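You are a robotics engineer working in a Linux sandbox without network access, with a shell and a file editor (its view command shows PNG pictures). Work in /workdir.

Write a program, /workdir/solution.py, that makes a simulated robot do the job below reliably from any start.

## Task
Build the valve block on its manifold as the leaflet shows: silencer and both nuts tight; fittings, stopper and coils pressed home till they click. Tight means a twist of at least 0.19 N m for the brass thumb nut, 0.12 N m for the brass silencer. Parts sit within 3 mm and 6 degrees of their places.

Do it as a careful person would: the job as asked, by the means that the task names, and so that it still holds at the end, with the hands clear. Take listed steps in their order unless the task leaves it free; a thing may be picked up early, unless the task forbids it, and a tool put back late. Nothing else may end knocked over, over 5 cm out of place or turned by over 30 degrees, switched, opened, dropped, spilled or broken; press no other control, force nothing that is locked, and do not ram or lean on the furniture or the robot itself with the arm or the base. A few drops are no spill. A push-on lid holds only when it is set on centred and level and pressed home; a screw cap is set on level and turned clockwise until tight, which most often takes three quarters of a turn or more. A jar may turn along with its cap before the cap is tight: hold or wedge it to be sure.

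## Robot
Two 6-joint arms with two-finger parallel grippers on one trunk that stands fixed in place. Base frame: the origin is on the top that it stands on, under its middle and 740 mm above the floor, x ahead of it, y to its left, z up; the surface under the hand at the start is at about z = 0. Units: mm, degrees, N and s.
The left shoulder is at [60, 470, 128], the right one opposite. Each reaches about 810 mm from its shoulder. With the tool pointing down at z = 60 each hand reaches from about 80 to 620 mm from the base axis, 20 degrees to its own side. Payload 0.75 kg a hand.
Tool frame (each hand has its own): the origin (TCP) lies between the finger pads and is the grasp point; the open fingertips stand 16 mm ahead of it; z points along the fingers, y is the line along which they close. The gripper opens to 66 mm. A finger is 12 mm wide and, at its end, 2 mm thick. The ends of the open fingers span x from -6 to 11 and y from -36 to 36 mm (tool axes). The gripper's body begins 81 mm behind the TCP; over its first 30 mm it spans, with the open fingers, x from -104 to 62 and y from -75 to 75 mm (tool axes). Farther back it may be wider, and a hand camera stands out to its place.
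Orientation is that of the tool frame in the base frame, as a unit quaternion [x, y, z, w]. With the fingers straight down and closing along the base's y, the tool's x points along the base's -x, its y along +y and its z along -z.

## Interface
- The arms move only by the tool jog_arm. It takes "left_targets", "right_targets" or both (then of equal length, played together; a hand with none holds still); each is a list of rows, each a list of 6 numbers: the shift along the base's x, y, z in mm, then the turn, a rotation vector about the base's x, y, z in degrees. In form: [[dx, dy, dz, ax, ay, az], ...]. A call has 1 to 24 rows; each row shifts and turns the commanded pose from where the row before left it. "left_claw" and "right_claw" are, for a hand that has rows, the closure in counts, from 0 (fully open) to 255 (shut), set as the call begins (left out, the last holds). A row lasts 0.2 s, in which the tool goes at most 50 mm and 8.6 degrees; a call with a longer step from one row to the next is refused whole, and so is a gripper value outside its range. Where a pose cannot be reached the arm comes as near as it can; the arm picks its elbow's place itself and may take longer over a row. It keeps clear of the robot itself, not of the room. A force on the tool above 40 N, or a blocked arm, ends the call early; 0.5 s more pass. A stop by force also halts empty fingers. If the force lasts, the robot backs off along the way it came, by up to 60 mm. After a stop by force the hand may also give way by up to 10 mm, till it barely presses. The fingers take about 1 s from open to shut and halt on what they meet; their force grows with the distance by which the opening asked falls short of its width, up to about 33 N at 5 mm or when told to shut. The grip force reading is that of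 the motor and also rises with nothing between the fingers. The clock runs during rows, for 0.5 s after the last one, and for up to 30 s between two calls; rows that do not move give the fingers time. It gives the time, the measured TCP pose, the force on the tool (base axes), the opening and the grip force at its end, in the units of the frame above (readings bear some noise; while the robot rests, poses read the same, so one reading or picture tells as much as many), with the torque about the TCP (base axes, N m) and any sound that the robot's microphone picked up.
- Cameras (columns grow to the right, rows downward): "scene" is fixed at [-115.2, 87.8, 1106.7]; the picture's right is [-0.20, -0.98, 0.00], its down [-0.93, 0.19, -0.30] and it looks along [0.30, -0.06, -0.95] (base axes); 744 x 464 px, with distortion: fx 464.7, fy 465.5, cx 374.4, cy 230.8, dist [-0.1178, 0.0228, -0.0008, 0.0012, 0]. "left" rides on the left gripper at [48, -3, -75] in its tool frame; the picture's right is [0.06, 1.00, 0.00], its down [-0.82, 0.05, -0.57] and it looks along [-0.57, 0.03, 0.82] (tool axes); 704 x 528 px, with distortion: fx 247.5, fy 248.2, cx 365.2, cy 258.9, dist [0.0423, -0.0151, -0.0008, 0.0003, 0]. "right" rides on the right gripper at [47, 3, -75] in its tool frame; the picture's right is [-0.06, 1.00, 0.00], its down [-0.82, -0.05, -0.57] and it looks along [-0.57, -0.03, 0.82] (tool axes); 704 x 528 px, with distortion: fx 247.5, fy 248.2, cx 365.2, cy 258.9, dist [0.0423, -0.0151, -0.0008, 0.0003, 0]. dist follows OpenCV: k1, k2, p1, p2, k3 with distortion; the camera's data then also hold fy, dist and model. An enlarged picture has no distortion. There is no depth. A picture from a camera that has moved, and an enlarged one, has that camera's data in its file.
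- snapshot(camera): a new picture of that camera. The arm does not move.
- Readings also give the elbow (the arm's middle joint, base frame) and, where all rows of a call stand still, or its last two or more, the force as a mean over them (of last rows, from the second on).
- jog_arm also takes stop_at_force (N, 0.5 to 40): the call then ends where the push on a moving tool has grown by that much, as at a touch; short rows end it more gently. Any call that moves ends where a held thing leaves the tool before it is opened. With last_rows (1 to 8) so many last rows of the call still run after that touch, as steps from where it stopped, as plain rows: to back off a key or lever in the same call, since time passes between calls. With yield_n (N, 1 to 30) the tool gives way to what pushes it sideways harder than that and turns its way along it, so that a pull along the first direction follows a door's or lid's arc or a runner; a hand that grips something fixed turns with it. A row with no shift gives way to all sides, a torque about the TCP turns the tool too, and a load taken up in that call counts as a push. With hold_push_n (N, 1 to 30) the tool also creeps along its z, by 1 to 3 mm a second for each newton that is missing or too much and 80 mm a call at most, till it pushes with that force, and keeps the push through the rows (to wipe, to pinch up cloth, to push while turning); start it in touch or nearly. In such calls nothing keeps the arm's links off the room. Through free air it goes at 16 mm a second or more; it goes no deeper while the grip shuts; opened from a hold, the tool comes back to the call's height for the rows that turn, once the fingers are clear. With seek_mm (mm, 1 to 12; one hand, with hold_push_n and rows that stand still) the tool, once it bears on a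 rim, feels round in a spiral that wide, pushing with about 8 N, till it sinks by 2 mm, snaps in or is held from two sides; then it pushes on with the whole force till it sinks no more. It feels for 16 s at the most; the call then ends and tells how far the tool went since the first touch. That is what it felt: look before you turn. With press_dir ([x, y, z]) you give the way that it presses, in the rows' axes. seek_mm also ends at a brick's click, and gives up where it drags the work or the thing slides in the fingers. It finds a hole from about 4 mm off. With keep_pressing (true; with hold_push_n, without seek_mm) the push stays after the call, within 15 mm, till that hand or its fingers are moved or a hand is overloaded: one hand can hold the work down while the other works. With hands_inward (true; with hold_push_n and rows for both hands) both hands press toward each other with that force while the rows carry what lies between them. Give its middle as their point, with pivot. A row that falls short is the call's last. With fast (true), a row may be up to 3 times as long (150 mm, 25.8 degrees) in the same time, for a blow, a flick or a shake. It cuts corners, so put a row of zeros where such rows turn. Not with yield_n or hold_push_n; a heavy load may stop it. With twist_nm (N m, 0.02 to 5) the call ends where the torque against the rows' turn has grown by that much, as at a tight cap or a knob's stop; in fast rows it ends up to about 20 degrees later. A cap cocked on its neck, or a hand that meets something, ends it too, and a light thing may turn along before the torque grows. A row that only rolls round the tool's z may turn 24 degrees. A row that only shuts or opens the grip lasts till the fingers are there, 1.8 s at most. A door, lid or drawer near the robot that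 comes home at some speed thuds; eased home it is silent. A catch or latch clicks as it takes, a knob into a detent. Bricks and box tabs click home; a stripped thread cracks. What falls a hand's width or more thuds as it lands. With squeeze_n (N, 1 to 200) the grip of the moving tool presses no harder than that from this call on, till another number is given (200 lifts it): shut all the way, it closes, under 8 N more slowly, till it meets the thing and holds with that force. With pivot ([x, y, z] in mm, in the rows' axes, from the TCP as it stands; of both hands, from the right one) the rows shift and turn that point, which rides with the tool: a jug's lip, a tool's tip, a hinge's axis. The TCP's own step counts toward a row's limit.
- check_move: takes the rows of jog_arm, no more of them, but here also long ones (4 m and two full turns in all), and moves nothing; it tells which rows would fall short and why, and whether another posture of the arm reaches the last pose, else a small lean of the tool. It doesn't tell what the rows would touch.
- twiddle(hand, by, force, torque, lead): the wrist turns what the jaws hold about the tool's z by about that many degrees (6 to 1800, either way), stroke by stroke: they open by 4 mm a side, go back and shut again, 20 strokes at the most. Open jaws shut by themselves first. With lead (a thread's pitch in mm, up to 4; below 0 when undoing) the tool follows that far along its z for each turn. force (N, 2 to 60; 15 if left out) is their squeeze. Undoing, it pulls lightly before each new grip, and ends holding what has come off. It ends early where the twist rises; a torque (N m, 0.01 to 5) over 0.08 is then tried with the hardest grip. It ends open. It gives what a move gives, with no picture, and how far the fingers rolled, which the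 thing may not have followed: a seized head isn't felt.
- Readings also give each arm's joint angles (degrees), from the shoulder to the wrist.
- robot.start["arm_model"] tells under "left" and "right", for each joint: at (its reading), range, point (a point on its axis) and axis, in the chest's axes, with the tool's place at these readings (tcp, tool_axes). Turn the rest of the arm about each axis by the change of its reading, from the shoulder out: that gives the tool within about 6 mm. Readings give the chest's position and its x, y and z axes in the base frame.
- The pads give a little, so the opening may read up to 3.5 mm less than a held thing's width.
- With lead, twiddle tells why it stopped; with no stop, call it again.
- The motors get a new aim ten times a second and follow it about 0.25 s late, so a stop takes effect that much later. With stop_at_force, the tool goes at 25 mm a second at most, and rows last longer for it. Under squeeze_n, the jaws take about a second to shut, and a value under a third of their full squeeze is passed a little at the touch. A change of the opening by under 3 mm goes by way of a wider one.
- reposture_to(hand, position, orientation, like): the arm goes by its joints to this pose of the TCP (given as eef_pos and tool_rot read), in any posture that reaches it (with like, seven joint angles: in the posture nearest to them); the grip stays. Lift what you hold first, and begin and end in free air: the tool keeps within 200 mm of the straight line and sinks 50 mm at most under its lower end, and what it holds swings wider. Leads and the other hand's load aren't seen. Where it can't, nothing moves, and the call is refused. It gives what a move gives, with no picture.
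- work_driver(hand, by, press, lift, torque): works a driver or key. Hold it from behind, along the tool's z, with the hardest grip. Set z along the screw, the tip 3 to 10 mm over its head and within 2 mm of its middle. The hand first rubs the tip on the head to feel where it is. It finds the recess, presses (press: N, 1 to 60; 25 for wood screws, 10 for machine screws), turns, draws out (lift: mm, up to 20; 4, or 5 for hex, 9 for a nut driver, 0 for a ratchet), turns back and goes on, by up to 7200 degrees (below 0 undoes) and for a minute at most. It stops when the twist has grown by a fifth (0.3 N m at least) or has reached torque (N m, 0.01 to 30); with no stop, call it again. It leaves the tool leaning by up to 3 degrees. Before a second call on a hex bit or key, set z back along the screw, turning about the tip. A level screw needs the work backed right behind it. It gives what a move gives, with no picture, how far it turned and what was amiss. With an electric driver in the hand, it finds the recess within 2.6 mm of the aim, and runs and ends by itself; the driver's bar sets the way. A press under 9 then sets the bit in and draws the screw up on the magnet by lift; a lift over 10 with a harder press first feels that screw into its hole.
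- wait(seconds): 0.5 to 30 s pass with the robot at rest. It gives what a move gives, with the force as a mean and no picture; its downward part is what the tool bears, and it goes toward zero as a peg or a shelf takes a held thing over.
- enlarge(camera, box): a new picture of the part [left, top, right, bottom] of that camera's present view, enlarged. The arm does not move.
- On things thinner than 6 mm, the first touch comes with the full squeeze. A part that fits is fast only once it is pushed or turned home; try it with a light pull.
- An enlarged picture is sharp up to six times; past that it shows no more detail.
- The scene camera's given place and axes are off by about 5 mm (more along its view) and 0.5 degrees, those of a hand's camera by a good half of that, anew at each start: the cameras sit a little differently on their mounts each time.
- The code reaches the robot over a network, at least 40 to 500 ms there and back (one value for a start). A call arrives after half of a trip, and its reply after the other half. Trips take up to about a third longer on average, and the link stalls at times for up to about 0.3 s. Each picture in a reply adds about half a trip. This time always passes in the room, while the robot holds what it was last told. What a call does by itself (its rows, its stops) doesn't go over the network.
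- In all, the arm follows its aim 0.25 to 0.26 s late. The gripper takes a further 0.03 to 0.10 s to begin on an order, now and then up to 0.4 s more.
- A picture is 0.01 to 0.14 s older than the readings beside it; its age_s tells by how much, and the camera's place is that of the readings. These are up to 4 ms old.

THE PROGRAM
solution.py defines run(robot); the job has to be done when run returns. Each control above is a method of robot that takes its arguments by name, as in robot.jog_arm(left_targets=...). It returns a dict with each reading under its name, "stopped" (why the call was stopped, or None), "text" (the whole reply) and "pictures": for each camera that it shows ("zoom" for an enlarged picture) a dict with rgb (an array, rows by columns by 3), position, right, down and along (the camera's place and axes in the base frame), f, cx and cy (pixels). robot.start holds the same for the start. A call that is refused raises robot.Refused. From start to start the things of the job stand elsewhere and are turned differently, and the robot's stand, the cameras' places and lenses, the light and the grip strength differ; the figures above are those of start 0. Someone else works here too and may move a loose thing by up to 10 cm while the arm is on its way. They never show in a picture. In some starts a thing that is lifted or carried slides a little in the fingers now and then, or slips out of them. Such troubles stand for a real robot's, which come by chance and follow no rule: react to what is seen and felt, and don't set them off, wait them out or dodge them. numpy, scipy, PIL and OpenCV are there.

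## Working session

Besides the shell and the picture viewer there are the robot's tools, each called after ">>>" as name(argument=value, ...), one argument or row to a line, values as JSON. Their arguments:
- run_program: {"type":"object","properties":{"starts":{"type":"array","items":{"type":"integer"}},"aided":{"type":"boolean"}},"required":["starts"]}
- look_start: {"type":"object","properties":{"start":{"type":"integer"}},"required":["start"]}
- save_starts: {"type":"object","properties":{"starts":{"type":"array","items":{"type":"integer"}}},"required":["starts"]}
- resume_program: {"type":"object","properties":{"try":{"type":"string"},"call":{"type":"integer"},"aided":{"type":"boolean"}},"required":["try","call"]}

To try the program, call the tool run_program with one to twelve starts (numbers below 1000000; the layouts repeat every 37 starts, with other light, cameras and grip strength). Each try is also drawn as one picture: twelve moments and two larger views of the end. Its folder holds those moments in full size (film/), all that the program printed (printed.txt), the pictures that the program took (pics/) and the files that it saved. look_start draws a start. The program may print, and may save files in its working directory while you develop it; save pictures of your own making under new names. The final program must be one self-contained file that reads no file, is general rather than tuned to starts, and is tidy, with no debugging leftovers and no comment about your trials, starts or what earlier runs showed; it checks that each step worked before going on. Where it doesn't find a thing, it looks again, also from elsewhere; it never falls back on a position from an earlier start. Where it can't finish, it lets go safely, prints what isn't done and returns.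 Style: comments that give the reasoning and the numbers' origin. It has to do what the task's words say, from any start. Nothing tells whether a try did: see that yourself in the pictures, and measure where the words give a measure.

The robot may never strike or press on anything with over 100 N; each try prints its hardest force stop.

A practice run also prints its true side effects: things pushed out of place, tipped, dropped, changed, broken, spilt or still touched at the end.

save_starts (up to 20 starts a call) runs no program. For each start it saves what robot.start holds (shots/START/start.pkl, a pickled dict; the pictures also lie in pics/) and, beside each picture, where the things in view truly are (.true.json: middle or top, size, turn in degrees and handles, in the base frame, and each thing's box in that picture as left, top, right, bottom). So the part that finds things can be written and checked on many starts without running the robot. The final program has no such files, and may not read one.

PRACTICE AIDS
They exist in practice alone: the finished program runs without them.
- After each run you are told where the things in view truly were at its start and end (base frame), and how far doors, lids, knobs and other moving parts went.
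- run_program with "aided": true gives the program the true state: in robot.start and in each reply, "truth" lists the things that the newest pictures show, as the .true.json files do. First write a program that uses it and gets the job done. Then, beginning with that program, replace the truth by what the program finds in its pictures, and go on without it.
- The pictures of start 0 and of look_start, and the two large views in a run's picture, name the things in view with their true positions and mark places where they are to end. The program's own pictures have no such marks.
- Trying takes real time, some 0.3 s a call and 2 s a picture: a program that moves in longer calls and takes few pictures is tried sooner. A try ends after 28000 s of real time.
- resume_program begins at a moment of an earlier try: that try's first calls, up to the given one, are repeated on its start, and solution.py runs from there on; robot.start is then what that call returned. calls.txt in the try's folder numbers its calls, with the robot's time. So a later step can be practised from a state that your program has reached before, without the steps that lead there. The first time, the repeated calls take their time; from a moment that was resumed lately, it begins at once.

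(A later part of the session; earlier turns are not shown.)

>>> run_program(
  starts=[257,258,259,260,261,262,263,264,265,266,267,268],
)

```text
start 257: the program ran to its end; ended at 1908 s after 1235 calls; force stops 0; side effects: none; picture: runs/053_start257/film.png
truly, at the start (base frame, mm): orange seal plate middle [385.0, 175.0, 4.0], turned 180.0 degrees; orange seal plate middle [234.0, 197.0, 4.0], turned 119.0 degrees; orange seal plate middle [118.0, 21.0, 4.0], turned 141.0 degrees; orange seal plate middle [216.0, -83.0, 4.0], turned 92.0 degrees; blue valve middle [315.0, 209.0, 23.0], turned -170.0 degrees; green valve middle [486.0, 52.0, 23.0], turned 170.0 degrees; yellow valve middle [379.0, 59.0, 23.0], turned 25.0 degrees; white blanking block middle [375.0, 352.0, 14.0], turned -167.0 degrees; clamping strap middle [440.0, 100.0, 5.0], turned -88.0 degrees; black coil middle [417.0, -148.0, 13.0], turned -60.0 degrees; black coil middle [88.0, -151.0, 13.0], turned -140.0 degrees; black coil middle [262.0, -232.0, 13.0], turned -9.0 degrees; brass thumb nut middle [473.0, -164.0, 9.0], turned -138.0 degrees; brass thumb nut middle [217.0, -172.0, 9.0], turned -157.0 degrees; blue air fitting middle [463.0, -235.0, 16.0], turned -39.0 degrees; blue air fitting middle [357.0, -288.0, 16.0], turned 41.0 degrees
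truly, at the end (base frame, mm): orange seal plate middle [361.0, -141.0, 30.0], turned 90.0 degrees; orange seal plate middle [361.0, -183.0, 30.0], turned -90.0 degrees; orange seal plate middle [361.0, -57.0, 30.0], turned 90.0 degrees; orange seal plate middle [361.0, -99.0, 30.0], turned 90.0 degrees; blue valve middle [361.0, -57.0, 57.0], turned -90.0 degrees; green valve middle [361.0, -99.0, 57.0], turned -91.0 degrees; yellow valve middle [361.0, -141.0, 57.0], turned -90.0 degrees; white blanking block middle [361.0, -183.0, 48.0], turned -90.0 degrees; clamping strap middle [348.0, -121.0, 67.0], turned -90.0 degrees; black coil middle [377.0, -141.0, 75.0], turned 118.0 degrees; black coil middle [377.0, -57.0, 75.0], turned -66.0 degrees; black coil middle [377.0, -99.0, 75.0], turned -72.0 degrees; brass thumb nut middle [349.0, -220.0, 81.0], turned -159.0 degrees; brass thumb nut middle [349.0, -20.0, 81.0], turned 130.0 degrees; blue air fitting middle [313.0, -99.0, 32.0], turned -23.0 degrees; blue air fitting middle [313.0, -57.0, 32.0], turned 86.0 degrees
silencer - tight: the fingers slipped on it at 0.26 N m
fitting 1 - clicked home
fitting 2 - clicked home
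fitting 3 - clicked home
stopper - clicked home
seal 1 - in its place
seal 2 - in its place
seal 3 - in its place
seal 4 - in its place
blue valve - in its place
green valve - in its place
yellow valve - in its place
blanking block - in its place
strap - in its place
left nut - tight: the fingers slipped on it at 0.28 N m
right nut - tight: the fingers slipped on it at 0.25 N m
coil 1 - clicked home
coil 2 - clicked home
coil 3 - clicked home
The valve block is built.

start 258: the program ran to its end; ended at 1596 s after 1117 calls; force stops 0; side effects: none; picture: runs/053_start258/film.png
truly, at the start (base frame, mm): orange seal plate middle [200.0, 45.0, 4.0], turned -71.0 degrees; orange seal plate middle [331.0, 112.0, 4.0], turned -75.0 degrees; orange seal plate middle [475.0, 204.0, 4.0], turned -177.0 degrees; orange seal plate middle [333.0, 263.0, 4.0], turned -88.0 degrees; blue valve middle [306.0, 192.0, 23.0], turned 58.0 degrees; green valve middle [222.0, 253.0, 23.0], turned -164.0 degrees; yellow valve middle [276.0, 359.0, 23.0], turned 1.0 degrees; white blanking block middle [130.0, 61.0, 14.0], turned 16.0 degrees; clamping strap middle [406.0, 89.0, 5.0], turned -83.0 degrees; black coil middle [119.0, -52.0, 13.0], turned 24.0 degrees; black coil middle [78.0, -176.0, 13.0], turned 145.0 degrees; black coil middle [244.0, -506.0, 13.0], turned -110.0 degrees; brass thumb nut middle [408.0, -261.0, 9.0], turned 156.0 degrees; brass thumb nut middle [373.0, -204.0, 9.0], turned 20.0 degrees; blue air fitting middle [232.0, -24.0, 16.0], turned -164.0 degrees; blue air fitting middle [236.0, -148.0, 16.0], turned 58.0 degrees
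truly, at the end (base frame, mm): orange seal plate middle [311.0, -49.0, 30.0], turned -90.0 degrees; orange seal plate middle [311.0, -133.0, 30.0], turned 90.0 degrees; orange seal plate middle [311.0, -91.0, 30.0], turned 90.0 degrees; orange seal plate middle [311.0, -7.0, 30.0], turned -90.0 degrees; blue valve middle [311.0, -7.0, 57.0], turned -90.0 degrees; green valve middle [311.0, -49.0, 57.0], turned -91.0 degrees; yellow valve middle [311.0, -91.0, 57.0], turned -90.0 degrees; white blanking block middle [311.0, -133.0, 48.0], turned 90.0 degrees; clamping strap middle [299.0, -70.0, 67.0], turned -90.0 degrees; black coil middle [327.0, -7.0, 75.0], turned 117.0 degrees; black coil middle [327.0, -49.0, 75.0], turned 49.0 degrees; black coil middle [327.0, -91.0, 75.0], turned -97.0 degrees; brass thumb nut middle [299.0, 30.0, 81.0], turned 154.0 degrees; brass thumb nut middle [299.0, -170.0, 81.0], turned 47.0 degrees; blue air fitting middle [263.0, -49.0, 32.0], turned -98.0 degrees; blue air fitting middle [263.0, -91.0, 32.0], turned 127.0 degrees
Trying the green valve again: the green valve slipped out of the fingers.
silencer - tight: the fingers slipped on it at 0.26 N m
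fitting 1 - clicked home
fitting 2 - clicked home
fitting 3 - clicked home
stopper - clicked home
seal 1 - in its place
seal 2 - in its place
seal 3 - in its place
seal 4 - in its place
blue valve - in its place
green valve - in its place
yellow valve - in its place
blanking block - in its place
strap - in its place
left nut - tight: the fingers slipped on it at 0.31 N m
right nut - tight: the fingers slipped on it at 0.36 N m
coil 1 - clicked home
coil 2 - clicked home
coil 3 - clicked home
The valve block is built.

start 259: the program ran to its end; ended at 1813 s after 1227 calls; force stops 0; side effects: none; picture: runs/053_start259/film.png
truly, at the start (base frame, mm): orange seal plate middle [342.0, 321.0, 4.0], turned -27.0 degrees; orange seal plate middle [527.0, 399.0, 4.0], turned -33.0 degrees; orange seal plate middle [172.0, 171.0, 4.0], turned 77.0 degrees; orange seal plate middle [246.0, 300.0, 4.0], turned -36.0 degrees; blue valve middle [124.0, 231.0, 23.0], turned 111.0 degrees; green valve middle [265.0, 405.0, 23.0], turned -155.0 degrees; yellow valve middle [424.0, 358.0, 23.0], turned 132.0 degrees; white blanking block middle [329.0, 397.0, 14.0], turned -141.0 degrees; clamping strap middle [466.0, 98.0, 5.0], turned 66.0 degrees; black coil middle [190.0, -341.0, 13.0], turned 45.0 degrees; black coil middle [477.0, -221.0, 13.0], turned -146.0 degrees; black coil middle [369.0, -125.0, 13.0], turned -56.0 degrees; brass thumb nut middle [386.0, -319.0, 9.0], turned -30.0 degrees; brass thumb nut middle [236.0, 92.0, 9.0], turned -50.0 degrees; blue air fitting middle [363.0, -221.0, 16.0], turned -173.0 degrees; blue air fitting middle [452.0, -160.0, 16.0], turned -175.0 degrees
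truly, at the end (base frame, mm): orange seal plate middle [361.0, 59.0, 30.0], turned -90.0 degrees; orange seal plate middle [361.0, 101.0, 30.0], turned -90.0 degrees; orange seal plate middle [361.0, 143.0, 30.0], turned 90.0 degrees; orange seal plate middle [361.0, 17.0, 30.0], turned -90.0 degrees; blue valve middle [361.0, 143.0, 57.0], turned -90.0 degrees; green valve middle [361.0, 101.0, 57.0], turned -90.0 degrees; yellow valve middle [361.0, 59.0, 57.0], turned -90.0 degrees; white blanking block middle [361.0, 17.0, 48.0], turned 90.0 degrees; clamping strap middle [348.0, 81.0, 67.0], turned 90.0 degrees; black coil middle [377.0, 59.0, 75.0], turned 134.0 degrees; black coil middle [377.0, 143.0, 75.0], turned -56.0 degrees; black coil middle [377.0, 101.0, 75.0], turned 18.0 degrees; brass thumb nut middle [349.0, -20.0, 81.0], turned -28.0 degrees; blue air fitting middle [313.0, 143.0, 32.0], turned -148.0 degrees; blue air fitting middle [313.0, 101.0, 32.0], turned -158.0 degrees; blue air fitting middle [313.0, 59.0, 32.0], turned -69.0 degrees
Trying the fitting 3 again: the fitting 3 does not go home.
silencer - tight: the fingers slipped on it at 0.26 N m
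fitting 1 - clicked home
fitting 2 - clicked home
fitting 3 - pressed to its full depth, but no click was heard
stopper - clicked home
seal 1 - in its place
seal 2 - in its place
seal 3 - in its place
seal 4 - in its place
blue valve - in its place
green valve - in its place
yellow valve - in its place
blanking block - in its place
strap - in its place
left nut - tight: the fingers slipped on it at 0.34 N m
right nut - tight: the fingers slipped on it at 0.31 N m
coil 1 - clicked home
coil 2 - clicked home
coil 3 - clicked home
The valve block is built.

start 260: the program ran to its end; ended at 1744 s after 1078 calls; force stops 0; side effects: none; picture: runs/053_start260/film.png
truly, at the start (base frame, mm): orange seal plate middle [105.0, -90.0, 4.0], turned -147.0 degrees; orange seal plate middle [378.0, 60.0, 4.0], turned 33.0 degrees; orange seal plate middle [296.0, 321.0, 4.0], turned -149.0 degrees; orange seal plate middle [494.0, 224.0, 4.0], turned -150.0 degrees; blue valve middle [172.0, 379.0, 23.0], turned 55.0 degrees; green valve middle [370.0, 212.0, 23.0], turned -2.0 degrees; yellow valve middle [218.0, 146.0, 23.0], turned -71.0 degrees; white blanking block middle [255.0, 72.0, 14.0], turned 99.0 degrees; clamping strap middle [428.0, 220.0, 5.0], turned -91.0 degrees; black coil middle [394.0, -100.0, 13.0], turned 124.0 degrees; black coil middle [155.0, -324.0, 13.0], turned -154.0 degrees; black coil middle [108.0, -324.0, 13.0], turned 164.0 degrees; brass thumb nut middle [198.0, -92.0, 9.0], turned -8.0 degrees; brass thumb nut middle [338.0, -291.0, 9.0], turned 14.0 degrees; blue air fitting middle [343.0, -353.0, 16.0], turned -42.0 degrees; blue air fitting middle [173.0, -53.0, 16.0], turned -169.0 degrees
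truly, at the end (base frame, mm): orange seal plate middle [311.0, -49.0, 30.0], turned -90.0 degrees; orange seal plate middle [311.0, -133.0, 30.0], turned 90.0 degrees; orange seal plate middle [311.0, -7.0, 30.0], turned -90.0 degrees; orange seal plate middle [311.0, -91.0, 30.0], turned -90.0 degrees; blue valve middle [311.0, -7.0, 57.0], turned -90.0 degrees; green valve middle [311.0, -49.0, 57.0], turned -90.0 degrees; yellow valve middle [311.0, -91.0, 57.0], turned -90.0 degrees; white blanking block middle [311.0, -133.0, 48.0], turned -90.0 degrees; clamping strap middle [299.0, -70.0, 67.0], turned -90.0 degrees; black coil middle [327.0, -7.0, 75.0], turned -101.0 degrees; black coil middle [327.0, -49.0, 75.0], turned 162.0 degrees; black coil middle [327.0, -91.0, 75.0], turned 89.0 degrees; brass thumb nut middle [299.0, 30.0, 81.0], turned -41.0 degrees; brass thumb nut middle [299.0, -170.0, 81.0], turned 0.0 degrees; blue air fitting middle [263.0, -49.0, 32.0], turned 10.0 degrees; blue air fitting middle [263.0, -7.0, 32.0], turned -169.0 degrees
silencer - tight: the fingers slipped on it at 0.27 N m
fitting 1 - clicked home
fitting 2 - clicked home
fitting 3 - clicked home
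stopper - clicked home
seal 1 - in its place
seal 2 - in its place
seal 3 - in its place
seal 4 - in its place
blue valve - in its place
green valve - in its place
yellow valve - in its place
blanking block - in its place
strap - in its place
left nut - tight: the fingers slipped on it at 0.34 N m
right nut - tight: the fingers slipped on it at 0.32 N m
coil 1 - clicked home
coil 2 - clicked home
coil 3 - clicked home
The valve block is built.

start 261: the program ran to its end; ended at 1608 s after 1001 calls; force stops 0; side effects: none; picture: runs/053_start261/film.png
truly, at the start (base frame, mm): orange seal plate middle [576.0, 248.0, 4.0], turned -9.0 degrees; orange seal plate middle [258.0, 192.0, 4.0], turned 18.0 degrees; orange seal plate middle [193.0, 325.0, 4.0], turned -84.0 degrees; orange seal plate middle [159.0, 107.0, 4.0], turned -23.0 degrees; blue valve middle [144.0, 0.0, 23.0], turned 138.0 degrees; green valve middle [426.0, 87.0, 23.0], turned -147.0 degrees; yellow valve middle [291.0, 294.0, 23.0], turned 96.0 degrees; white blanking block middle [98.0, 272.0, 14.0], turned -105.0 degrees; clamping strap middle [425.0, 261.0, 5.0], turned -92.0 degrees; black coil middle [291.0, -237.0, 13.0], turned 161.0 degrees; black coil middle [425.0, -166.0, 13.0], turned 175.0 degrees; black coil middle [384.0, -303.0, 13.0], turned 169.0 degrees; brass thumb nut middle [391.0, -9.0, 9.0], turned 88.0 degrees; brass thumb nut middle [190.0, -128.0, 9.0], turned -85.0 degrees; blue air fitting middle [402.0, -413.0, 16.0], turned -162.0 degrees; blue air fitting middle [356.0, -197.0, 16.0], turned 68.0 degrees
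truly, at the end (base frame, mm): orange seal plate middle [311.0, -83.0, 30.0], turned -90.0 degrees; orange seal plate middle [311.0, 43.0, 30.0], turned 91.0 degrees; orange seal plate middle [311.0, -41.0, 30.0], turned -90.0 degrees; orange seal plate middle [311.0, 1.0, 30.0], turned 90.0 degrees; blue valve middle [311.0, 43.0, 57.0], turned -91.0 degrees; green valve middle [311.0, 1.0, 57.0], turned -91.0 degrees; yellow valve middle [311.0, -41.0, 57.0], turned -91.0 degrees; white blanking block middle [311.0, -83.0, 48.0], turned -90.0 degrees; clamping strap middle [299.0, -19.0, 67.0], turned -90.0 degrees; black coil middle [327.0, 1.0, 75.0], turned 114.0 degrees; black coil middle [327.0, 43.0, 75.0], turned 156.0 degrees; black coil middle [327.0, -41.0, 75.0], turned 138.0 degrees; brass thumb nut middle [299.0, 80.0, 81.0], turned 84.0 degrees; brass thumb nut middle [299.0, -120.0, 81.0], turned -133.0 degrees; blue air fitting middle [263.0, 1.0, 32.0], turned -101.0 degrees; blue air fitting middle [263.0, 43.0, 32.0], turned 98.0 degrees
Trying the yellow valve again: the yellow valve slipped out of the fingers.
Trying the coil 1 again: the coil is gone from its place.
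silencer - tight: the fingers slipped on it at 0.35 N m
fitting 1 - clicked home
fitting 2 - clicked home
fitting 3 - clicked home
stopper - clicked home
seal 1 - in its place
seal 2 - in its place
seal 3 - in its place
seal 4 - in its place
blue valve - in its place
green valve - in its place
yellow valve - in its place
blanking block - in its place
strap - in its place
left nut - tight: the fingers slipped on it at 0.34 N m
right nut - tight: the fingers slipped on it at 0.37 N m
coil 1 - clicked home
coil 2 - clicked home
coil 3 - clicked home
The valve block is built.

start 262: the program ran to its end; ended at 1474 s after 1193 calls; force stops 0; side effects: none; picture: runs/053_start262/film.png
truly, at the start (base frame, mm): orange seal plate middle [179.0, -2.0, 4.0], turned -66.0 degrees; orange seal plate middle [421.0, 30.0, 4.0], turned 72.0 degrees; orange seal plate middle [58.0, 321.0, 4.0], turned 100.0 degrees; orange seal plate middle [92.0, 51.0, 4.0], turned -119.0 degrees; blue valve middle [209.0, 266.0, 23.0], turned 46.0 degrees; green valve middle [285.0, 291.0, 23.0], turned 36.0 degrees; yellow valve middle [322.0, 163.0, 23.0], turned 19.0 degrees; white blanking block middle [230.0, 84.0, 14.0], turned -57.0 degrees; clamping strap middle [419.0, 212.0, 5.0], turned -80.0 degrees; black coil middle [330.0, -328.0, 13.0], turned -18.0 degrees; black coil middle [385.0, -385.0, 13.0], turned 73.0 degrees; black coil middle [88.0, -147.0, 13.0], turned -170.0 degrees; brass thumb nut middle [424.0, -161.0, 9.0], turned -9.0 degrees; brass thumb nut middle [155.0, -136.0, 9.0], turned 105.0 degrees; blue air fitting middle [421.0, -45.0, 16.0], turned -85.0 degrees; blue air fitting middle [186.0, -74.0, 16.0], turned -115.0 degrees
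truly, at the end (base frame, mm): orange seal plate middle [311.0, -7.0, 30.0], turned 90.0 degrees; orange seal plate middle [311.0, -49.0, 30.0], turned 90.0 degrees; orange seal plate middle [311.0, -133.0, 30.0], turned 90.0 degrees; orange seal plate middle [311.0, -91.0, 30.0], turned 90.0 degrees; blue valve middle [311.0, -7.0, 57.0], turned -90.0 degrees; green valve middle [311.0, -49.0, 57.0], turned -90.0 degrees; yellow valve middle [311.0, -91.0, 57.0], turned -90.0 degrees; white blanking block middle [311.0, -133.0, 48.0], turned -90.0 degrees; clamping strap middle [298.0, -69.0, 67.0], turned -90.0 degrees; black coil middle [327.0, -49.0, 75.0], turned -49.0 degrees; black coil middle [327.0, -91.0, 75.0], turned 57.0 degrees; black coil middle [327.0, -7.0, 75.0], turned -96.0 degrees; brass thumb nut middle [299.0, 30.0, 81.0], turned -28.0 degrees; brass thumb nut middle [299.0, -170.0, 81.0], turned 40.0 degrees; blue air fitting middle [263.0, -91.0, 32.0], turned -73.0 degrees; blue air fitting middle [263.0, -7.0, 32.0], turned -117.0 degrees
Trying the blue valve again: the blue valve does not lie as it seemed to.
silencer - tight: the fingers slipped on it at 0.38 N m
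fitting 1 - clicked home
fitting 2 - clicked home
fitting 3 - clicked home
stopper - clicked home
seal 1 - in its place
seal 2 - in its place
seal 3 - in its place
seal 4 - in its place
blue valve - in its place
green valve - in its place
yellow valve - in its place
blanking block - in its place
strap - in its place
left nut - tight: the fingers slipped on it at 0.42 N m
right nut - tight: the fingers slipped on it at 0.32 N m
coil 1 - clicked home
coil 2 - clicked home
coil 3 - clicked home
The valve block is built.

start 263: the program ran to its end; ended at 1631 s after 1188 calls; force stops 0; side effects: none; picture: runs/053_start263/film.png
truly, at the start (base frame, mm): orange seal plate middle [184.0, 88.0, 4.0], turned 114.0 degrees; orange seal plate middle [87.0, 336.0, 4.0], turned 10.0 degrees; orange seal plate middle [170.0, -17.0, 4.0], turned 145.0 degrees; orange seal plate middle [188.0, 226.0, 4.0], turned -17.0 degrees; blue valve middle [312.0, 189.0, 23.0], turned -52.0 degrees; green valve middle [410.0, 6.0, 23.0], turned -25.0 degrees; yellow valve middle [81.0, 41.0, 23.0], turned 1.0 degrees; white blanking block middle [311.0, 276.0, 14.0], turned 64.0 degrees; clamping strap middle [463.0, 367.0, 5.0], turned -111.0 degrees; black coil middle [288.0, -260.0, 13.0], turned 152.0 degrees; black coil middle [102.0, -327.0, 13.0], turned -58.0 degrees; black coil middle [403.0, -247.0, 13.0], turned 92.0 degrees; brass thumb nut middle [441.0, -134.0, 9.0], turned -141.0 degrees; brass thumb nut middle [318.0, -510.0, 9.0], turned -167.0 degrees; blue air fitting middle [192.0, -174.0, 16.0], turned -167.0 degrees; blue air fitting middle [359.0, -281.0, 16.0], turned 169.0 degrees
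truly, at the end (base frame, mm): orange seal plate middle [311.0, -49.0, 30.0], turned 90.0 degrees; orange seal plate middle [311.0, -132.0, 30.0], turned -90.0 degrees; orange seal plate middle [311.0, -7.0, 30.0], turned 90.0 degrees; orange seal plate middle [311.0, -91.0, 30.0], turned -90.0 degrees; blue valve middle [311.0, -7.0, 57.0], turned -90.0 degrees; green valve middle [311.0, -49.0, 57.0], turned -90.0 degrees; yellow valve middle [311.0, -91.0, 57.0], turned -90.0 degrees; white blanking block middle [311.0, -133.0, 48.0], turned 90.0 degrees; clamping strap middle [298.0, -69.0, 67.0], turned 90.0 degrees; black coil middle [327.0, -49.0, 75.0], turned 107.0 degrees; black coil middle [327.0, -91.0, 75.0], turned -133.0 degrees; black coil middle [327.0, -7.0, 75.0], turned -132.0 degrees; brass thumb nut middle [299.0, -170.0, 81.0], turned 149.0 degrees; brass thumb nut middle [299.0, 30.0, 81.0], turned -137.0 degrees; blue air fitting middle [263.0, -91.0, 32.0], turned -153.0 degrees; blue air fitting middle [263.0, -7.0, 32.0], turned -145.0 degrees
Trying the blue valve again: the blue valve slipped out of the fingers.
Trying the green valve again: the green valve slipped out of the fingers.
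silencer - tight: the fingers slipped on it at 0.29 N m
fitting 1 - clicked home
fitting 2 - clicked home
fitting 3 - clicked home
stopper - clicked home
seal 1 - in its place
seal 2 - in its place
seal 3 - in its place
seal 4 - in its place
blue valve - in its place
green valve - in its place
yellow valve - in its place
blanking block - in its place
strap - in its place
left nut - tight: the fingers slipped on it at 0.29 N m
right nut - tight: the fingers slipped on it at 0.28 N m
coil 1 - clicked home
coil 2 - clicked home
coil 3 - clicked home
The valve block is built.

start 264: the program ran to its end; ended at 1699 s after 1027 calls; force stops 0; side effects: none; picture: runs/053_start264/film.png
truly, at the start (base frame, mm): orange seal plate middle [371.0, 115.0, 4.0], turned 173.0 degrees; orange seal plate middle [218.0, -30.0, 4.0], turned -178.0 degrees; orange seal plate middle [132.0, 261.0, 4.0], turned -147.0 degrees; orange seal plate middle [368.0, 327.0, 4.0], turned 91.0 degrees; blue valve middle [291.0, 197.0, 23.0], turned 68.0 degrees; green valve middle [638.0, 156.0, 23.0], turned 55.0 degrees; white blanking block middle [259.0, 279.0, 14.0], turned -144.0 degrees; clamping strap middle [490.0, 157.0, 5.0], turned 91.0 degrees; black coil middle [242.0, -226.0, 13.0], turned -50.0 degrees; black coil middle [396.0, -302.0, 13.0], turned -118.0 degrees; brass thumb nut middle [477.0, -181.0, 9.0], turned 73.0 degrees; brass thumb nut middle [495.0, -284.0, 9.0], turned -118.0 degrees; blue air fitting middle [219.0, -160.0, 16.0], turned -129.0 degrees; blue air fitting middle [362.0, -406.0, 16.0], turned 61.0 degrees; blue air fitting middle [260.0, -152.0, 16.0], turned 1.0 degrees; red stopper middle [233.0, -527.0, 14.0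], turned 101.0 degrees
truly, at the end (base frame, mm): orange seal plate middle [361.0, -183.0, 30.0], turned -90.0 degrees; orange seal plate middle [361.0, -57.0, 30.0], turned 90.0 degrees; orange seal plate middle [361.0, -141.0, 30.0], turned 90.0 degrees; orange seal plate middle [361.0, -99.0, 30.0], turned -90.0 degrees; blue valve middle [361.0, -57.0, 57.0], turned -91.0 degrees; green valve middle [361.0, -99.0, 57.0], turned -91.0 degrees; yellow valve middle [361.0, -141.0, 57.0], turned -90.0 degrees; white blanking block middle [361.0, -183.0, 48.0], turned -90.0 degrees; clamping strap middle [348.0, -121.0, 67.0], turned 90.0 degrees; black coil middle [377.0, -99.0, 75.0], turned -97.0 degrees; black coil middle [377.0, -141.0, 75.0], turned -106.0 degrees; brass thumb nut middle [349.0, -20.0, 81.0], turned 26.0 degrees; brass thumb nut middle [349.0, -220.0, 81.0], turned 138.0 degrees; blue air fitting middle [313.0, -141.0, 32.0], turned -143.0 degrees; blue air fitting middle [313.0, -99.0, 32.0], turned 92.0 degrees; blue air fitting middle [313.0, -57.0, 32.0], turned 16.0 degrees
Trying the seal 2 again: the seal is gone from its place.
silencer - tight: the fingers slipped on it at 0.34 N m
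fitting 1 - clicked home
fitting 2 - clicked home
fitting 3 - clicked home
stopper - clicked home
seal 1 - in its place
seal 2 - in its place
seal 3 - in its place
seal 4 - in its place
blue valve - in its place
green valve - in its place
yellow valve - in its place
blanking block - in its place
strap - in its place
left nut - tight: the fingers slipped on it at 0.37 N m
right nut - tight: the fingers slipped on it at 0.36 N m
coil 1 - clicked home
coil 2 - clicked home
coil 3 - clicked home
The valve block is built.

start 265: the program ran to its end; ended at 1530 s after 956 calls; force stops 0; side effects: none; picture: runs/053_start265/film.png
truly, at the start (base frame, mm): orange seal plate middle [203.0, 65.0, 4.0], turned -38.0 degrees; orange seal plate middle [198.0, 279.0, 4.0], turned -158.0 degrees; orange seal plate middle [291.0, 301.0, 4.0], turned 9.0 degrees; orange seal plate middle [282.0, 181.0, 4.0], turned 24.0 degrees; blue valve middle [377.0, 140.0, 23.0], turned -131.0 degrees; green valve middle [170.0, -63.0, 23.0], turned -155.0 degrees; yellow valve middle [221.0, 401.0, 23.0], turned -29.0 degrees; white blanking block middle [382.0, -79.0, 14.0], turned 119.0 degrees; clamping strap middle [383.0, 376.0, 5.0], turned -176.0 degrees; black coil middle [370.0, -216.0, 13.0], turned -116.0 degrees; black coil middle [399.0, -145.0, 13.0], turned 148.0 degrees; black coil middle [165.0, -310.0, 13.0], turned 86.0 degrees; brass thumb nut middle [444.0, 52.0, 9.0], turned 168.0 degrees; brass thumb nut middle [482.0, -376.0, 9.0], turned 66.0 degrees; blue air fitting middle [112.0, -21.0, 16.0], turned -14.0 degrees; blue air fitting middle [351.0, -256.0, 16.0], turned -109.0 degrees
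truly, at the end (base frame, mm): orange seal plate middle [311.0, 1.0, 30.0], turned -90.0 degrees; orange seal plate middle [311.0, -83.0, 30.0], turned -91.0 degrees; orange seal plate middle [311.0, 43.0, 30.0], turned 90.0 degrees; blue valve middle [311.0, 43.0, 57.0], turned -90.0 degrees; green valve middle [311.0, 1.0, 57.0], turned -91.0 degrees; yellow valve middle [311.0, -41.0, 57.0], turned -91.0 degrees; white blanking block middle [311.0, -83.0, 48.0], turned 90.0 degrees; clamping strap middle [298.0, -19.0, 67.0], turned 90.0 degrees; black coil middle [327.0, 1.0, 75.0], turned -162.0 degrees; black coil middle [327.0, 43.0, 75.0], turned 133.0 degrees; black coil middle [327.0, -41.0, 75.0], turned 25.0 degrees; brass thumb nut middle [299.0, 80.0, 81.0], turned 148.0 degrees; brass thumb nut middle [299.0, -120.0, 81.0], turned 76.0 degrees; blue air fitting middle [263.0, -41.0, 32.0], turned 55.0 degrees; blue air fitting middle [263.0, 43.0, 32.0], turned -83.0 degrees; blue air fitting middle [263.0, 1.0, 32.0], turned -120.0 degrees
silencer - tight: the fingers slipped on it at 0.38 N m
fitting 1 - clicked home
fitting 2 - clicked home
fitting 3 - clicked home
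stopper - clicked home
seal 1 - in its place
seal 2 - in its place
seal 3 - in its place
seal 4 - in its place
blue valve - in its place
green valve - in its place
yellow valve - in its place
blanking block - in its place
strap - in its place
left nut - tight: the fingers slipped on it at 0.42 N m
right nut - tight: the fingers slipped on it at 0.42 N m
coil 1 - clicked home
coil 2 - clicked home
coil 3 - clicked home
The valve block is built.

start 266: the program ran to its end; ended at 1854 s after 1068 calls; force stops 0; side effects: none; picture: runs/053_start266/film.png
truly, at the start (base frame, mm): orange seal plate middle [127.0, 280.0, 4.0], turned -59.0 degrees; orange seal plate middle [228.0, 378.0, 4.0], turned -142.0 degrees; orange seal plate middle [328.0, 9.0, 4.0], turned -54.0 degrees; orange seal plate middle [49.0, 182.0, 4.0], turned 63.0 degrees; blue valve middle [284.0, 255.0, 23.0], turned -78.0 degrees; green valve middle [130.0, 78.0, 23.0], turned -110.0 degrees; yellow valve middle [274.0, 461.0, 23.0], turned 141.0 degrees; white blanking block middle [265.0, 171.0, 14.0], turned -100.0 degrees; clamping strap middle [394.0, 70.0, 5.0], turned -94.0 degrees; black coil middle [69.0, -61.0, 13.0], turned -45.0 degrees; black coil middle [66.0, -323.0, 13.0], turned -4.0 degrees; black coil middle [305.0, -361.0, 13.0], turned -143.0 degrees; brass thumb nut middle [175.0, -1.0, 9.0], turned 170.0 degrees; brass thumb nut middle [536.0, -235.0, 9.0], turned -88.0 degrees; blue air fitting middle [452.0, -202.0, 16.0], turned 58.0 degrees; blue air fitting middle [363.0, -195.0, 16.0], turned 63.0 degrees
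truly, at the end (base frame, mm): orange seal plate middle [261.0, -41.0, 30.0], turned 90.0 degrees; orange seal plate middle [261.0, 43.0, 30.0], turned -90.0 degrees; orange seal plate middle [261.0, -83.0, 30.0], turned -90.0 degrees; orange seal plate middle [261.0, 1.0, 30.0], turned 90.0 degrees; blue valve middle [261.0, 43.0, 57.0], turned -90.0 degrees; green valve middle [261.0, 1.0, 57.0], turned -90.0 degrees; yellow valve middle [261.0, -41.0, 57.0], turned -90.0 degrees; white blanking block middle [261.0, -83.0, 48.0], turned -90.0 degrees; clamping strap middle [249.0, -20.0, 67.0], turned -90.0 degrees; black coil middle [277.0, -41.0, 75.0], turned -152.0 degrees; black coil middle [277.0, 1.0, 75.0], turned -96.0 degrees; black coil middle [277.0, 43.0, 75.0], turned 4.0 degrees; brass thumb nut middle [249.0, 80.0, 81.0], turned 74.0 degrees; brass thumb nut middle [249.0, -120.0, 81.0], turned 60.0 degrees; blue air fitting middle [213.0, -41.0, 32.0], turned -125.0 degrees; blue air fitting middle [213.0, 43.0, 32.0], turned 96.0 degrees
silencer - tight: the fingers slipped on it at 0.32 N m
fitting 1 - clicked home
fitting 2 - clicked home
fitting 3 - clicked home
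stopper - clicked home
seal 1 - in its place
seal 2 - in its place
seal 3 - in its place
seal 4 - in its place
blue valve - in its place
green valve - in its place
yellow valve - in its place
blanking block - in its place
strap - in its place
left nut - tight: the fingers slipped on it at 0.30 N m
right nut - tight: the fingers slipped on it at 0.37 N m
coil 1 - clicked home
coil 2 - clicked home
coil 3 - clicked home
The valve block is built.

start 267: the program ran to its end; ended at 1566 s after 1076 calls; force stops 0; side effects: none; picture: runs/053_start267/film.png
truly, at the start (base frame, mm): orange seal plate middle [381.0, 405.0, 4.0], turned 114.0 degrees; orange seal plate middle [280.0, 341.0, 4.0], turned -137.0 degrees; orange seal plate middle [249.0, 211.0, 4.0], turned 17.0 degrees; orange seal plate middle [486.0, 372.0, 4.0], turned -26.0 degrees; blue valve middle [178.0, 35.0, 23.0], turned 68.0 degrees; green valve middle [196.0, 217.0, 23.0], turned 171.0 degrees; yellow valve middle [419.0, 56.0, 23.0], turned 106.0 degrees; white blanking block middle [437.0, -48.0, 14.0], turned 132.0 degrees; clamping strap middle [398.0, 217.0, 5.0], turned -96.0 degrees; black coil middle [231.0, 121.0, 13.0], turned -168.0 degrees; black coil middle [404.0, -109.0, 13.0], turned -61.0 degrees; black coil middle [347.0, -161.0, 13.0], turned -136.0 degrees; brass thumb nut middle [357.0, -377.0, 9.0], turned -32.0 degrees; brass thumb nut middle [290.0, -177.0, 9.0], turned 80.0 degrees; blue air fitting middle [370.0, -289.0, 16.0], turned -41.0 degrees; blue air fitting middle [416.0, 9.0, 16.0], turned -85.0 degrees
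truly, at the end (base frame, mm): orange seal plate middle [311.0, 9.0, 30.0], turned 90.0 degrees; orange seal plate middle [311.0, 93.0, 30.0], turned -90.0 degrees; orange seal plate middle [311.0, 51.0, 30.0], turned 90.0 degrees; orange seal plate middle [311.0, -33.0, 30.0], turned -90.0 degrees; blue valve middle [311.0, 93.0, 57.0], turned -89.0 degrees; green valve middle [311.0, 51.0, 57.0], turned -91.0 degrees; yellow valve middle [311.0, 9.0, 57.0], turned -91.0 degrees; white blanking block middle [311.0, -33.0, 48.0], turned 90.0 degrees; clamping strap middle [298.0, 30.0, 67.0], turned -90.0 degrees; black coil middle [327.0, 93.0, 75.0], turned 177.0 degrees; black coil middle [327.0, 51.0, 75.0], turned -105.0 degrees; black coil middle [327.0, 9.0, 75.0], turned -166.0 degrees; brass thumb nut middle [299.0, -70.0, 81.0], turned -16.0 degrees; brass thumb nut middle [299.0, 130.0, 81.0], turned 90.0 degrees; blue air fitting middle [263.0, 51.0, 32.0], turned 5.0 degrees; blue air fitting middle [263.0, 93.0, 32.0], turned -113.0 degrees
Trying the seal 1 again: the seal is gone from its place.
silencer - tight: the fingers slipped on it at 0.30 N m
fitting 1 - clicked home
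fitting 2 - clicked home
fitting 3 - clicked home
stopper - clicked home
seal 1 - in its place
seal 2 - in its place
seal 3 - in its place
seal 4 - in its place
blue valve - in its place
green valve - in its place
yellow valve - in its place
blanking block - in its place
strap - in its place
left nut - tight: the fingers slipped on it at 0.33 N m
right nut - tight: the fingers slipped on it at 0.34 N m
coil 1 - clicked home
coil 2 - clicked home
coil 3 - clicked home
The valve block is built.

start 268: the program ran to its end; ended at 1866 s after 1163 calls; force stops 0; side effects: none; picture: runs/053_start268/film.png
truly, at the start (base frame, mm): orange seal plate middle [444.0, 246.0, 4.0], turned -94.0 degrees; orange seal plate middle [394.0, 318.0, 4.0], turned 87.0 degrees; orange seal plate middle [113.0, 73.0, 4.0], turned -13.0 degrees; orange seal plate middle [199.0, -24.0, 4.0], turned 102.0 degrees; blue valve middle [502.0, -130.0, 23.0], turned 15.0 degrees; green valve middle [479.0, -22.0, 23.0], turned -161.0 degrees; yellow valve middle [258.0, 105.0, 23.0], turned 15.0 degrees; white blanking block middle [386.0, 168.0, 14.0], turned -154.0 degrees; clamping strap middle [238.0, 329.0, 5.0], turned -26.0 degrees; black coil middle [198.0, -439.0, 13.0], turned 18.0 degrees; black coil middle [248.0, -221.0, 13.0], turned 135.0 degrees; black coil middle [403.0, -294.0, 13.0], turned 3.0 degrees; brass thumb nut middle [492.0, -302.0, 9.0], turned -64.0 degrees; brass thumb nut middle [446.0, -192.0, 9.0], turned 112.0 degrees; blue air fitting middle [341.0, -305.0, 16.0], turned -149.0 degrees; blue air fitting middle [608.0, -313.0, 16.0], turned -82.0 degrees
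truly, at the end (base frame, mm): orange seal plate middle [361.0, -182.0, 30.0], turned 90.0 degrees; orange seal plate middle [361.0, -141.0, 30.0], turned -90.0 degrees; orange seal plate middle [361.0, -99.0, 30.0], turned -90.0 degrees; orange seal plate middle [361.0, -56.0, 30.0], turned 90.0 degrees; blue valve middle [361.0, -57.0, 57.0], turned -90.0 degrees; green valve middle [361.0, -99.0, 57.0], turned -90.0 degrees; yellow valve middle [362.0, -141.0, 57.0], turned -90.0 degrees; white blanking block middle [361.0, -183.0, 48.0], turned -90.0 degrees; clamping strap middle [349.0, -120.0, 67.0], turned -90.0 degrees; black coil middle [378.0, -141.0, 75.0], turned 1.0 degrees; black coil middle [377.0, -57.0, 75.0], turned -108.0 degrees; black coil middle [377.0, -99.0, 75.0], turned 14.0 degrees; brass thumb nut middle [349.0, -220.0, 81.0], turned -112.0 degrees; brass thumb nut middle [349.0, -20.0, 81.0], turned 90.0 degrees; blue air fitting middle [313.0, -57.0, 32.0], turned -104.0 degrees; blue air fitting middle [313.0, -141.0, 32.0], turned -35.0 degrees
silencer - tight: the fingers slipped on it at 0.35 N m
fitting 1 - clicked home
fitting 2 - clicked home
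fitting 3 - clicked home
stopper - clicked home
seal 1 - in its place
seal 2 - in its place
seal 3 - in its place
seal 4 - in its place
blue valve - in its place
green valve - in its place
yellow valve - in its place
blanking block - in its place
strap - in its place
left nut - tight: the fingers slipped on it at 0.38 N m
right nut - tight: the fingers slipped on it at 0.40 N m
coil 1 - clicked home
coil 2 - clicked home
coil 3 - clicked home
The valve block is built.
```

```bash
cd /workdir; cmp solution.py bak/final_053.py && echo same; cat /tmp/endm.py; echo ------; cat /tmp/endm2.py; ls runs/053_start259/film; cat runs/053_start259/printed.txt | head -3
```

```text
same
import glob,json,re,sys,numpy as np
from PIL import Image,ImageDraw
run=sys.argv[1]
M={234:(261,-20),235:(361,-20),236:(261,80),237:(361,-20),238:(311,-20),239:(261,80),240:(311,30),241:(261,30),242:(361,-20),243:(361,80),244:(361,80),245:(311,30)}
ims=[]
for s,(x,y) in M.items():
    d=f'runs/{run}_start{s}/pics'
    fs=sorted(glob.glob(d+'/*.json'),key=lambda f:int(re.search(r'pics/(\d+)_',f).group(1)))
    pts=np.array([[x-48,y+102,40],[x-48,y-63,30],[x-48,y+63,32],[x-48,y,32]],float)
    best=None
    for f in fs[-40:]:
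        j=json.load(open(f))
        if 'position' not in j: continue
        im=Image.open(f[:-4]+'png')
        R=np.array([j['right'],j['down'],j['along']]); l=(pts-np.array(j['position']))@R.T
        if (l[:,2]<20).any(): continue
        px=l[:,:2]/l[:,2:]*j['f']+[j['cx'],j['cy']]
        if (px>15).all() and (px<np.array(im.size)-15).all() and j['position'][0]<x+0:
            sc=np.linalg.norm(px[0]-px[1])
            if best is None or sc*0.002+fs.index(f)*0.01>best[0]: best=(sc*0.002+fs.index(f)*0.01,f,px)
    print(s,best and best[1], len(fs))
    if best:
        im=Image.open(best[1][:-4]+'png').convert('RGB'); c=best[2].mean(0); r=max(np.ptp(best[2],axis=0).max()*0.85,80)
        im=im.crop((int(c[0]-r),int(c[1]-r*.75),int(c[0]+r),int(c[1]+r*.75))).resize((480,360),Image.LANCZOS)
        ImageDraw.Draw(im).text((4,4),f'{s} {best[1].split("/")[-1]}',fill=(255,255,0)); ims.append(im)
W=Image.new('RGB',(480*4,360*3))
for k,im in enumerate(ims): W.paste(im,(k%4*480,k//4*360))
W.save('/tmp/m.png')
------
import glob,json,re,sys,numpy as np
from PIL import Image,ImageDraw
run=sys.argv[1]
M={234:(261,-20),235:(361,-20),236:(261,80),237:(361,-20),238:(311,-20),239:(261,80),240:(311,30),241:(261,30),242:(361,-20),243:(361,80),244:(361,80),245:(311,30)}
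ims=[]
for s,(x,y) in M.items():
    d=f'runs/{run}_start{s}/pics'
    fs=sorted(glob.glob(d+'/*.json'),key=lambda f:int(re.search(r'pics/(\d+)_',f).group(1)))
    pts=np.array([[x-48,y-63,30],[x-48,y-21,32],[x-48,y-80,30],[x-48,y-63,45]],float)
    best=None
    for f in fs[-40:]:
        j=json.load(open(f))
        if 'position' not in j: continue
        im=Image.open(f[:-4]+'png')
        R=np.array([j['right'],j['down'],j['along']]); l=(pts-np.array(j['position']))@R.T
        if (l[:,2]<20).any(): continue
        px=l[:,:2]/l[:,2:]*j['f']+[j['cx'],j['cy']]
        if (px>15).all() and (px<np.array(im.size)-15).all() :
            sc=np.linalg.norm(px[0]-px[1])
            if best is None or -np.linalg.norm(px[0]-[j["cx"],j["cy"]])/j["f"]*0+ (j["position"][0]<x-5)*1.0 + ((px[0][1]-j["cy"])/j["f"]<-0.05)*2.0+fs.index(f)*0.01>best[0]: best=(-np.linalg.norm(px[0]-[j["cx"],j["cy"]])/j["f"]*0+ (j["position"][0]<x-5)*1.0 + ((px[0][1]-j["cy"])/j["f"]<-0.05)*2.0+fs.index(f)*0.01,f,px)
    print(s,best and best[1], len(fs))
    if best:
        im=Image.open(best[1][:-4]+'png').convert('RGB'); c=best[2].mean(0); r=max(np.ptp(best[2],axis=0).max()*1.3,70)
        im=im.crop((int(c[0]-r),int(c[1]-r*.75),int(c[0]+r),int(c[1]+r*.75))).resize((480,360),Image.LANCZOS)
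        ImageDraw.Draw(im).text((4,4),f'{s} {best[1].split("/")[-1]}',fill=(255,255,0)); ims.append(im)
W=Image.new('RGB',(480*4,360*3))
for k,im in enumerate(ims): W.paste(im,(k%4*480,k//4*360))
W.save('/tmp/m.png')
00_0s.png
01_61s.png
02_106s.png
03_173s.png
04_270s.png
05_413s.png
06_666s.png
07_828s.png
08_1018s.png
09_1252s.png
10_1542s.png
11_1813s.png
Trying the fitting 3 again: the fitting 3 does not go home.
silencer - tight: the fingers slipped on it at 0.26 N m
fitting 1 - clicked home
```

```bash
cd /workdir; cat src/h_feel.py | sed -n 1,150p; grep -n "sounds" src/b_arm.py; head -5 runs/053_start259/calls.txt
```

```text
# ----------------------------------------------------------------------------------------------
# Feeling a part into its place
# ----------------------------------------------------------------------------------------------

SHOULDER = vec(0, 1, 0, 0, 0, 0)
PUSH = 8.0  # N; the joints' friction takes about three of them
GUESSES = np.stack(np.meshgrid(*[np.arange(-4, 4.01, 0.2)] * 2), -1).reshape(-1, 2)  # where a hole may truly be


def swept(a, b):
    """How surely a stroke from a to b falls into a hole at each of the guesses; chamfers catch from about 0.7 mm."""
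    along = np.clip((GUESSES - a) @ (b - a) / max((b - a) @ (b - a), 1e-9), 0, 1)
    return np.exp(-((GUESSES - a - along[:, None] * (b - a)) ** 2).sum(1) / 0.7 ** 2)


class Probe:
    """Moves a frame that rides with the tool (hold) toward the pose goal, in touch with things.

    The big joints stick and then jump by millimetres. So the shoulder only bears down, and the
    light wrist joints steer: a millimetre costs them just 0.3 degrees of lean.
    """

    def __init__(self, arm, hold, goal):
        self.arm, self.hold, self.goal = arm, hold, goal
        self.trim = np.zeros(6)  # what the joints' aims have turned out to lack here

    def rest_aim(self, step=0.0):
        return self.arm.rest_aim(self.arm.q + step) + self.trim

    def pose(self):
        return self.arm.true_pose() @ self.hold

    def miss(self):
        return step_between(self.goal, self.pose())

    def jacobian(self):
        return self.arm.chain.jacobian(self.arm.q + self.arm.offset, self.pose()[:3, 3])

    def sidestep(self, shift, yaw=0.0):
        """The change of the joints for a level shift and a turn about the upright."""
        step, joints = np.zeros(6), [1, 3, 4, 5]
        step[joints] = np.linalg.solve(self.jacobian()[[0, 1, 2, 5]][:, joints], np.r_[shift, 0, yaw])
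        return step

    def pushing(self, force):
        arm = self.arm
        return self.rest_aim() + arm.push_aim(arm.q + arm.offset, -EZ * force, self.pose()[:3, 3])

    def send(self, aims):
        if not self.arm.send(aims):
            raise Trouble("the %s arm was stopped: %s" % (self.arm.hand, self.arm.why))

    def push(self, force):
        self.send([self.pushing(force)] * 2)

    def go_over(self, height, pace):
        self.arm.line(shifted(self.goal @ inv(self.hold), EZ * height), pace)

    def centre(self, height, within, yaw_within):
        """Steer so that landing at this height will hit the goal. A dying shake frees the wrist of its friction."""
        for _ in range(3):
            slope, miss = self.jacobian()[:3, 1], self.miss()
            shift = -miss[:2] - slope[:2] * (height - miss[2]) / slope[2]
            if norm(shift) < within and abs(miss[5]) < yaw_within:
                break
            step = self.sidestep(shift, -miss[5] * (yaw_within < 90)) * (1 - SHOULDER)
            aim, goal = self.rest_aim(step), self.arm.q + step
            shake = np.where(step < 0, -1, 1) * vec(0, 0, 0, 0.25, 0.2, 0.3)
            self.send([aim + shake * size * (-1) ** k for k, size in enumerate(np.linspace(1.8, 0.5, 6))] + [aim])
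            self.trim += 0.55 * np.clip(goal - self.arm.q, -0.5, 0.5)  # the rest is likelier friction than error

    def land(self, height):
        """Lower the shoulder alone, as if to go 3.5 mm under this height."""
        way = (self.miss()[2] - height + 3.5) / -self.jacobian()[2, 1]
        aim = self.rest_aim() + SHOULDER * STICK
        self.send([aim + SHOULDER * way * share for share in (0, 0.33, 0.66, 1)])

    def wiggle(self, rock):
        """Push while the wrist goes round a shrinking circle and rocks about the upright by so many degrees.

        A part that hangs on a rim, or has found one of its two pins, then slides down.
        """
        aim, turns = self.pushing(PUSH + 2), zip(np.linspace(0, 4 * np.pi, 11), np.linspace(1, 0.5, 11))
        self.send([aim + size * self.sidestep(3 * vec(np.cos(a), np.sin(a)), rock * np.sin(0.75 * a)) for a, size in turns] + [aim])

    def feel(self, caught, rock):
        """Drag the part to and fro until it sinks under the height caught; tell whether it did.

        Each stroke crosses the likeliest places not yet crossed. The aim runs ahead of the part
        on a leash, whose length adapts to the friction. A part that sinks a little or will not be
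        dragged has snagged on something: more dragging would only jam it and tilt the hand.
        """
        spread = (GUESSES ** 2).sum(1) / 2
        belief = np.exp(-spread / 0.9 ** 2) + 0.1 * np.exp(-spread / 1.8 ** 2)  # the cameras' errors, mostly and at worst
        strokes = [length * vec(np.cos(a), np.sin(a)) for a in np.arange(32) * np.pi / 16 for length in (1.5, 2.5, 3.5)]
        leash, drift, snagged = 2.0, np.zeros(2), True
        self.push(PUSH)
        for _ in range(20):
            before = self.miss()
            here = before[:2]
            if before[2] < caught or norm(here) > 6 or norm(before[3:5]) > 4:
                break
            if snagged:
                self.wiggle(rock)
                snagged = False
                self.arm.trace.append(self.miss()[:3])  # note
            else:
                stroke = max(strokes, key=lambda way: belief @ swept(here, here + way) / (3 + norm(way)))
                aim, step = self.pushing(PUSH), self.sidestep(stroke + unit(stroke) * leash + drift)
                self.send([aim + step * share for share in (0.5, 0.75, 1)])
                short = here + stroke - self.miss()[:2]
                leash = np.clip(leash + 0.5 * short @ unit(stroke), 0.5, 4.5)
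                drift = np.clip(drift + 0.25 * short, -1.5, 1.5)
                belief *= 1 - 0.4 * swept(here, here + stroke)
                snagged = short @ unit(stroke) > 0.75 * norm(stroke)
                self.arm.trace.append((*(here + stroke), *self.miss()[:3]))  # note
            belief *= 1 - 0.8 * swept(here, self.miss()[:2])
            snagged = snagged or self.miss()[2] < before[2] - 0.5
        return self.miss()[2] < caught and norm(self.miss()[:2]) < 6

    def drag(self, way):
        self.push(PUSH)
        aim, step = self.pushing(PUSH), self.sidestep(way + 3 * unit(way))  # the wrist yields by about 3 mm
        self.send([aim + step * share for share in np.linspace(0, 1, 10)])

    def sink(self, height):
        """Go down to this height, upright again, wherever the hole has put the part."""
        miss = self.miss()
        if miss[2] > height + 0.5:
            T = pose(self.goal[:3, 3] + (*miss[:2], height), rot(EZ * miss[5]) @ self.goal[:3, :3])
            self.arm.line(T @ inv(self.hold), 4)

    def press(self, forces, done):
        """Push ever harder until done(), or until the hand skids."""
        start = self.miss()
        for force in forces:
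            if done() or norm((self.miss() - start)[:2]) > 3.5:
                break
            self.push(force)

    def relax(self):
        self.send([self.rest_aim()] * 2)


class Wrench:
    """Screws a part down with the fingers, by strokes of the wrist that begin at the pose home.

    Under the full grip the fingers slip on a tight part at 0.2 to 0.4 N m, which is over what is
99:        self.sounds = ""
128:        self.sounds += reply.get("heard", "")
1 3.4 s jog_arm
2 6.1 s jog_arm
3 6.2 s snapshot
4 9.8 s jog_arm
5 10.0 s enlarge
```

```bash
cd /workdir; M='M={257:(361,-120),258:(311,-70),259:(361,80),260:(311,-70),261:(311,-20),262:(311,-70),263:(311,-70),264:(361,-120),265:(311,-20),266:(261,-20),267:(311,30),268:(361,-120)}'
sed -i "s/^M=.*/$M/" /tmp/endm.py /tmp/endm2.py; python3 /tmp/endm.py 053; cp /tmp/m.png /tmp/m1.png; python3 /tmp/endm2.py 053 >/dev/null; cp /tmp/m.png /tmp/m2.png; head -30 dev/heard.py
```

```text
257 runs/053_start257/pics/1254_right.json 182
258 runs/053_start258/pics/1134_right.json 171
259 runs/053_start259/pics/1262_right.json 205
260 runs/053_start260/pics/714_right.json 162
261 runs/053_start261/pics/698_zoom.json 168
262 runs/053_start262/pics/1165_right.json 168
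263 runs/053_start263/pics/1193_right.json 207
264 runs/053_start264/pics/1046_right.json 186
265 runs/053_start265/pics/996_right.json 167
266 runs/053_start266/pics/689_left.json 169
267 runs/053_start267/pics/698_zoom.json 189
268 runs/053_start268/pics/749_right.json 202
# heard.py RUN..: the sounds of each start, in order, under the seat being worked on
import sys,glob,pickle,re
for pat in sys.argv[1:]:
  for d in sorted(glob.glob('/workdir/runs/%s*'%pat)):
    log=pickle.load(open(d+'/log.pkl','rb'));marks=[]
    for l in open(d+'/notes.txt'):
        m=re.match(r'c(\d+) .*? == (silencer|stopper|strap|\w+ \w+)',l)
        if m: marks.append((int(m[1]),m[2].replace('fitting ','f').replace('coil ','c').replace('stopper','st')))
    out=[]
    for i,(n,k,r) in enumerate(log):
        h=r.get('heard') if isinstance(r,dict) else None
        if h: out.append('%s:%s'%(([m for c,m in marks if c<i] or ['-'])[-1],h.replace('snap','S')))
    print(d.split('/')[-1][2:],' '.join(out))
```

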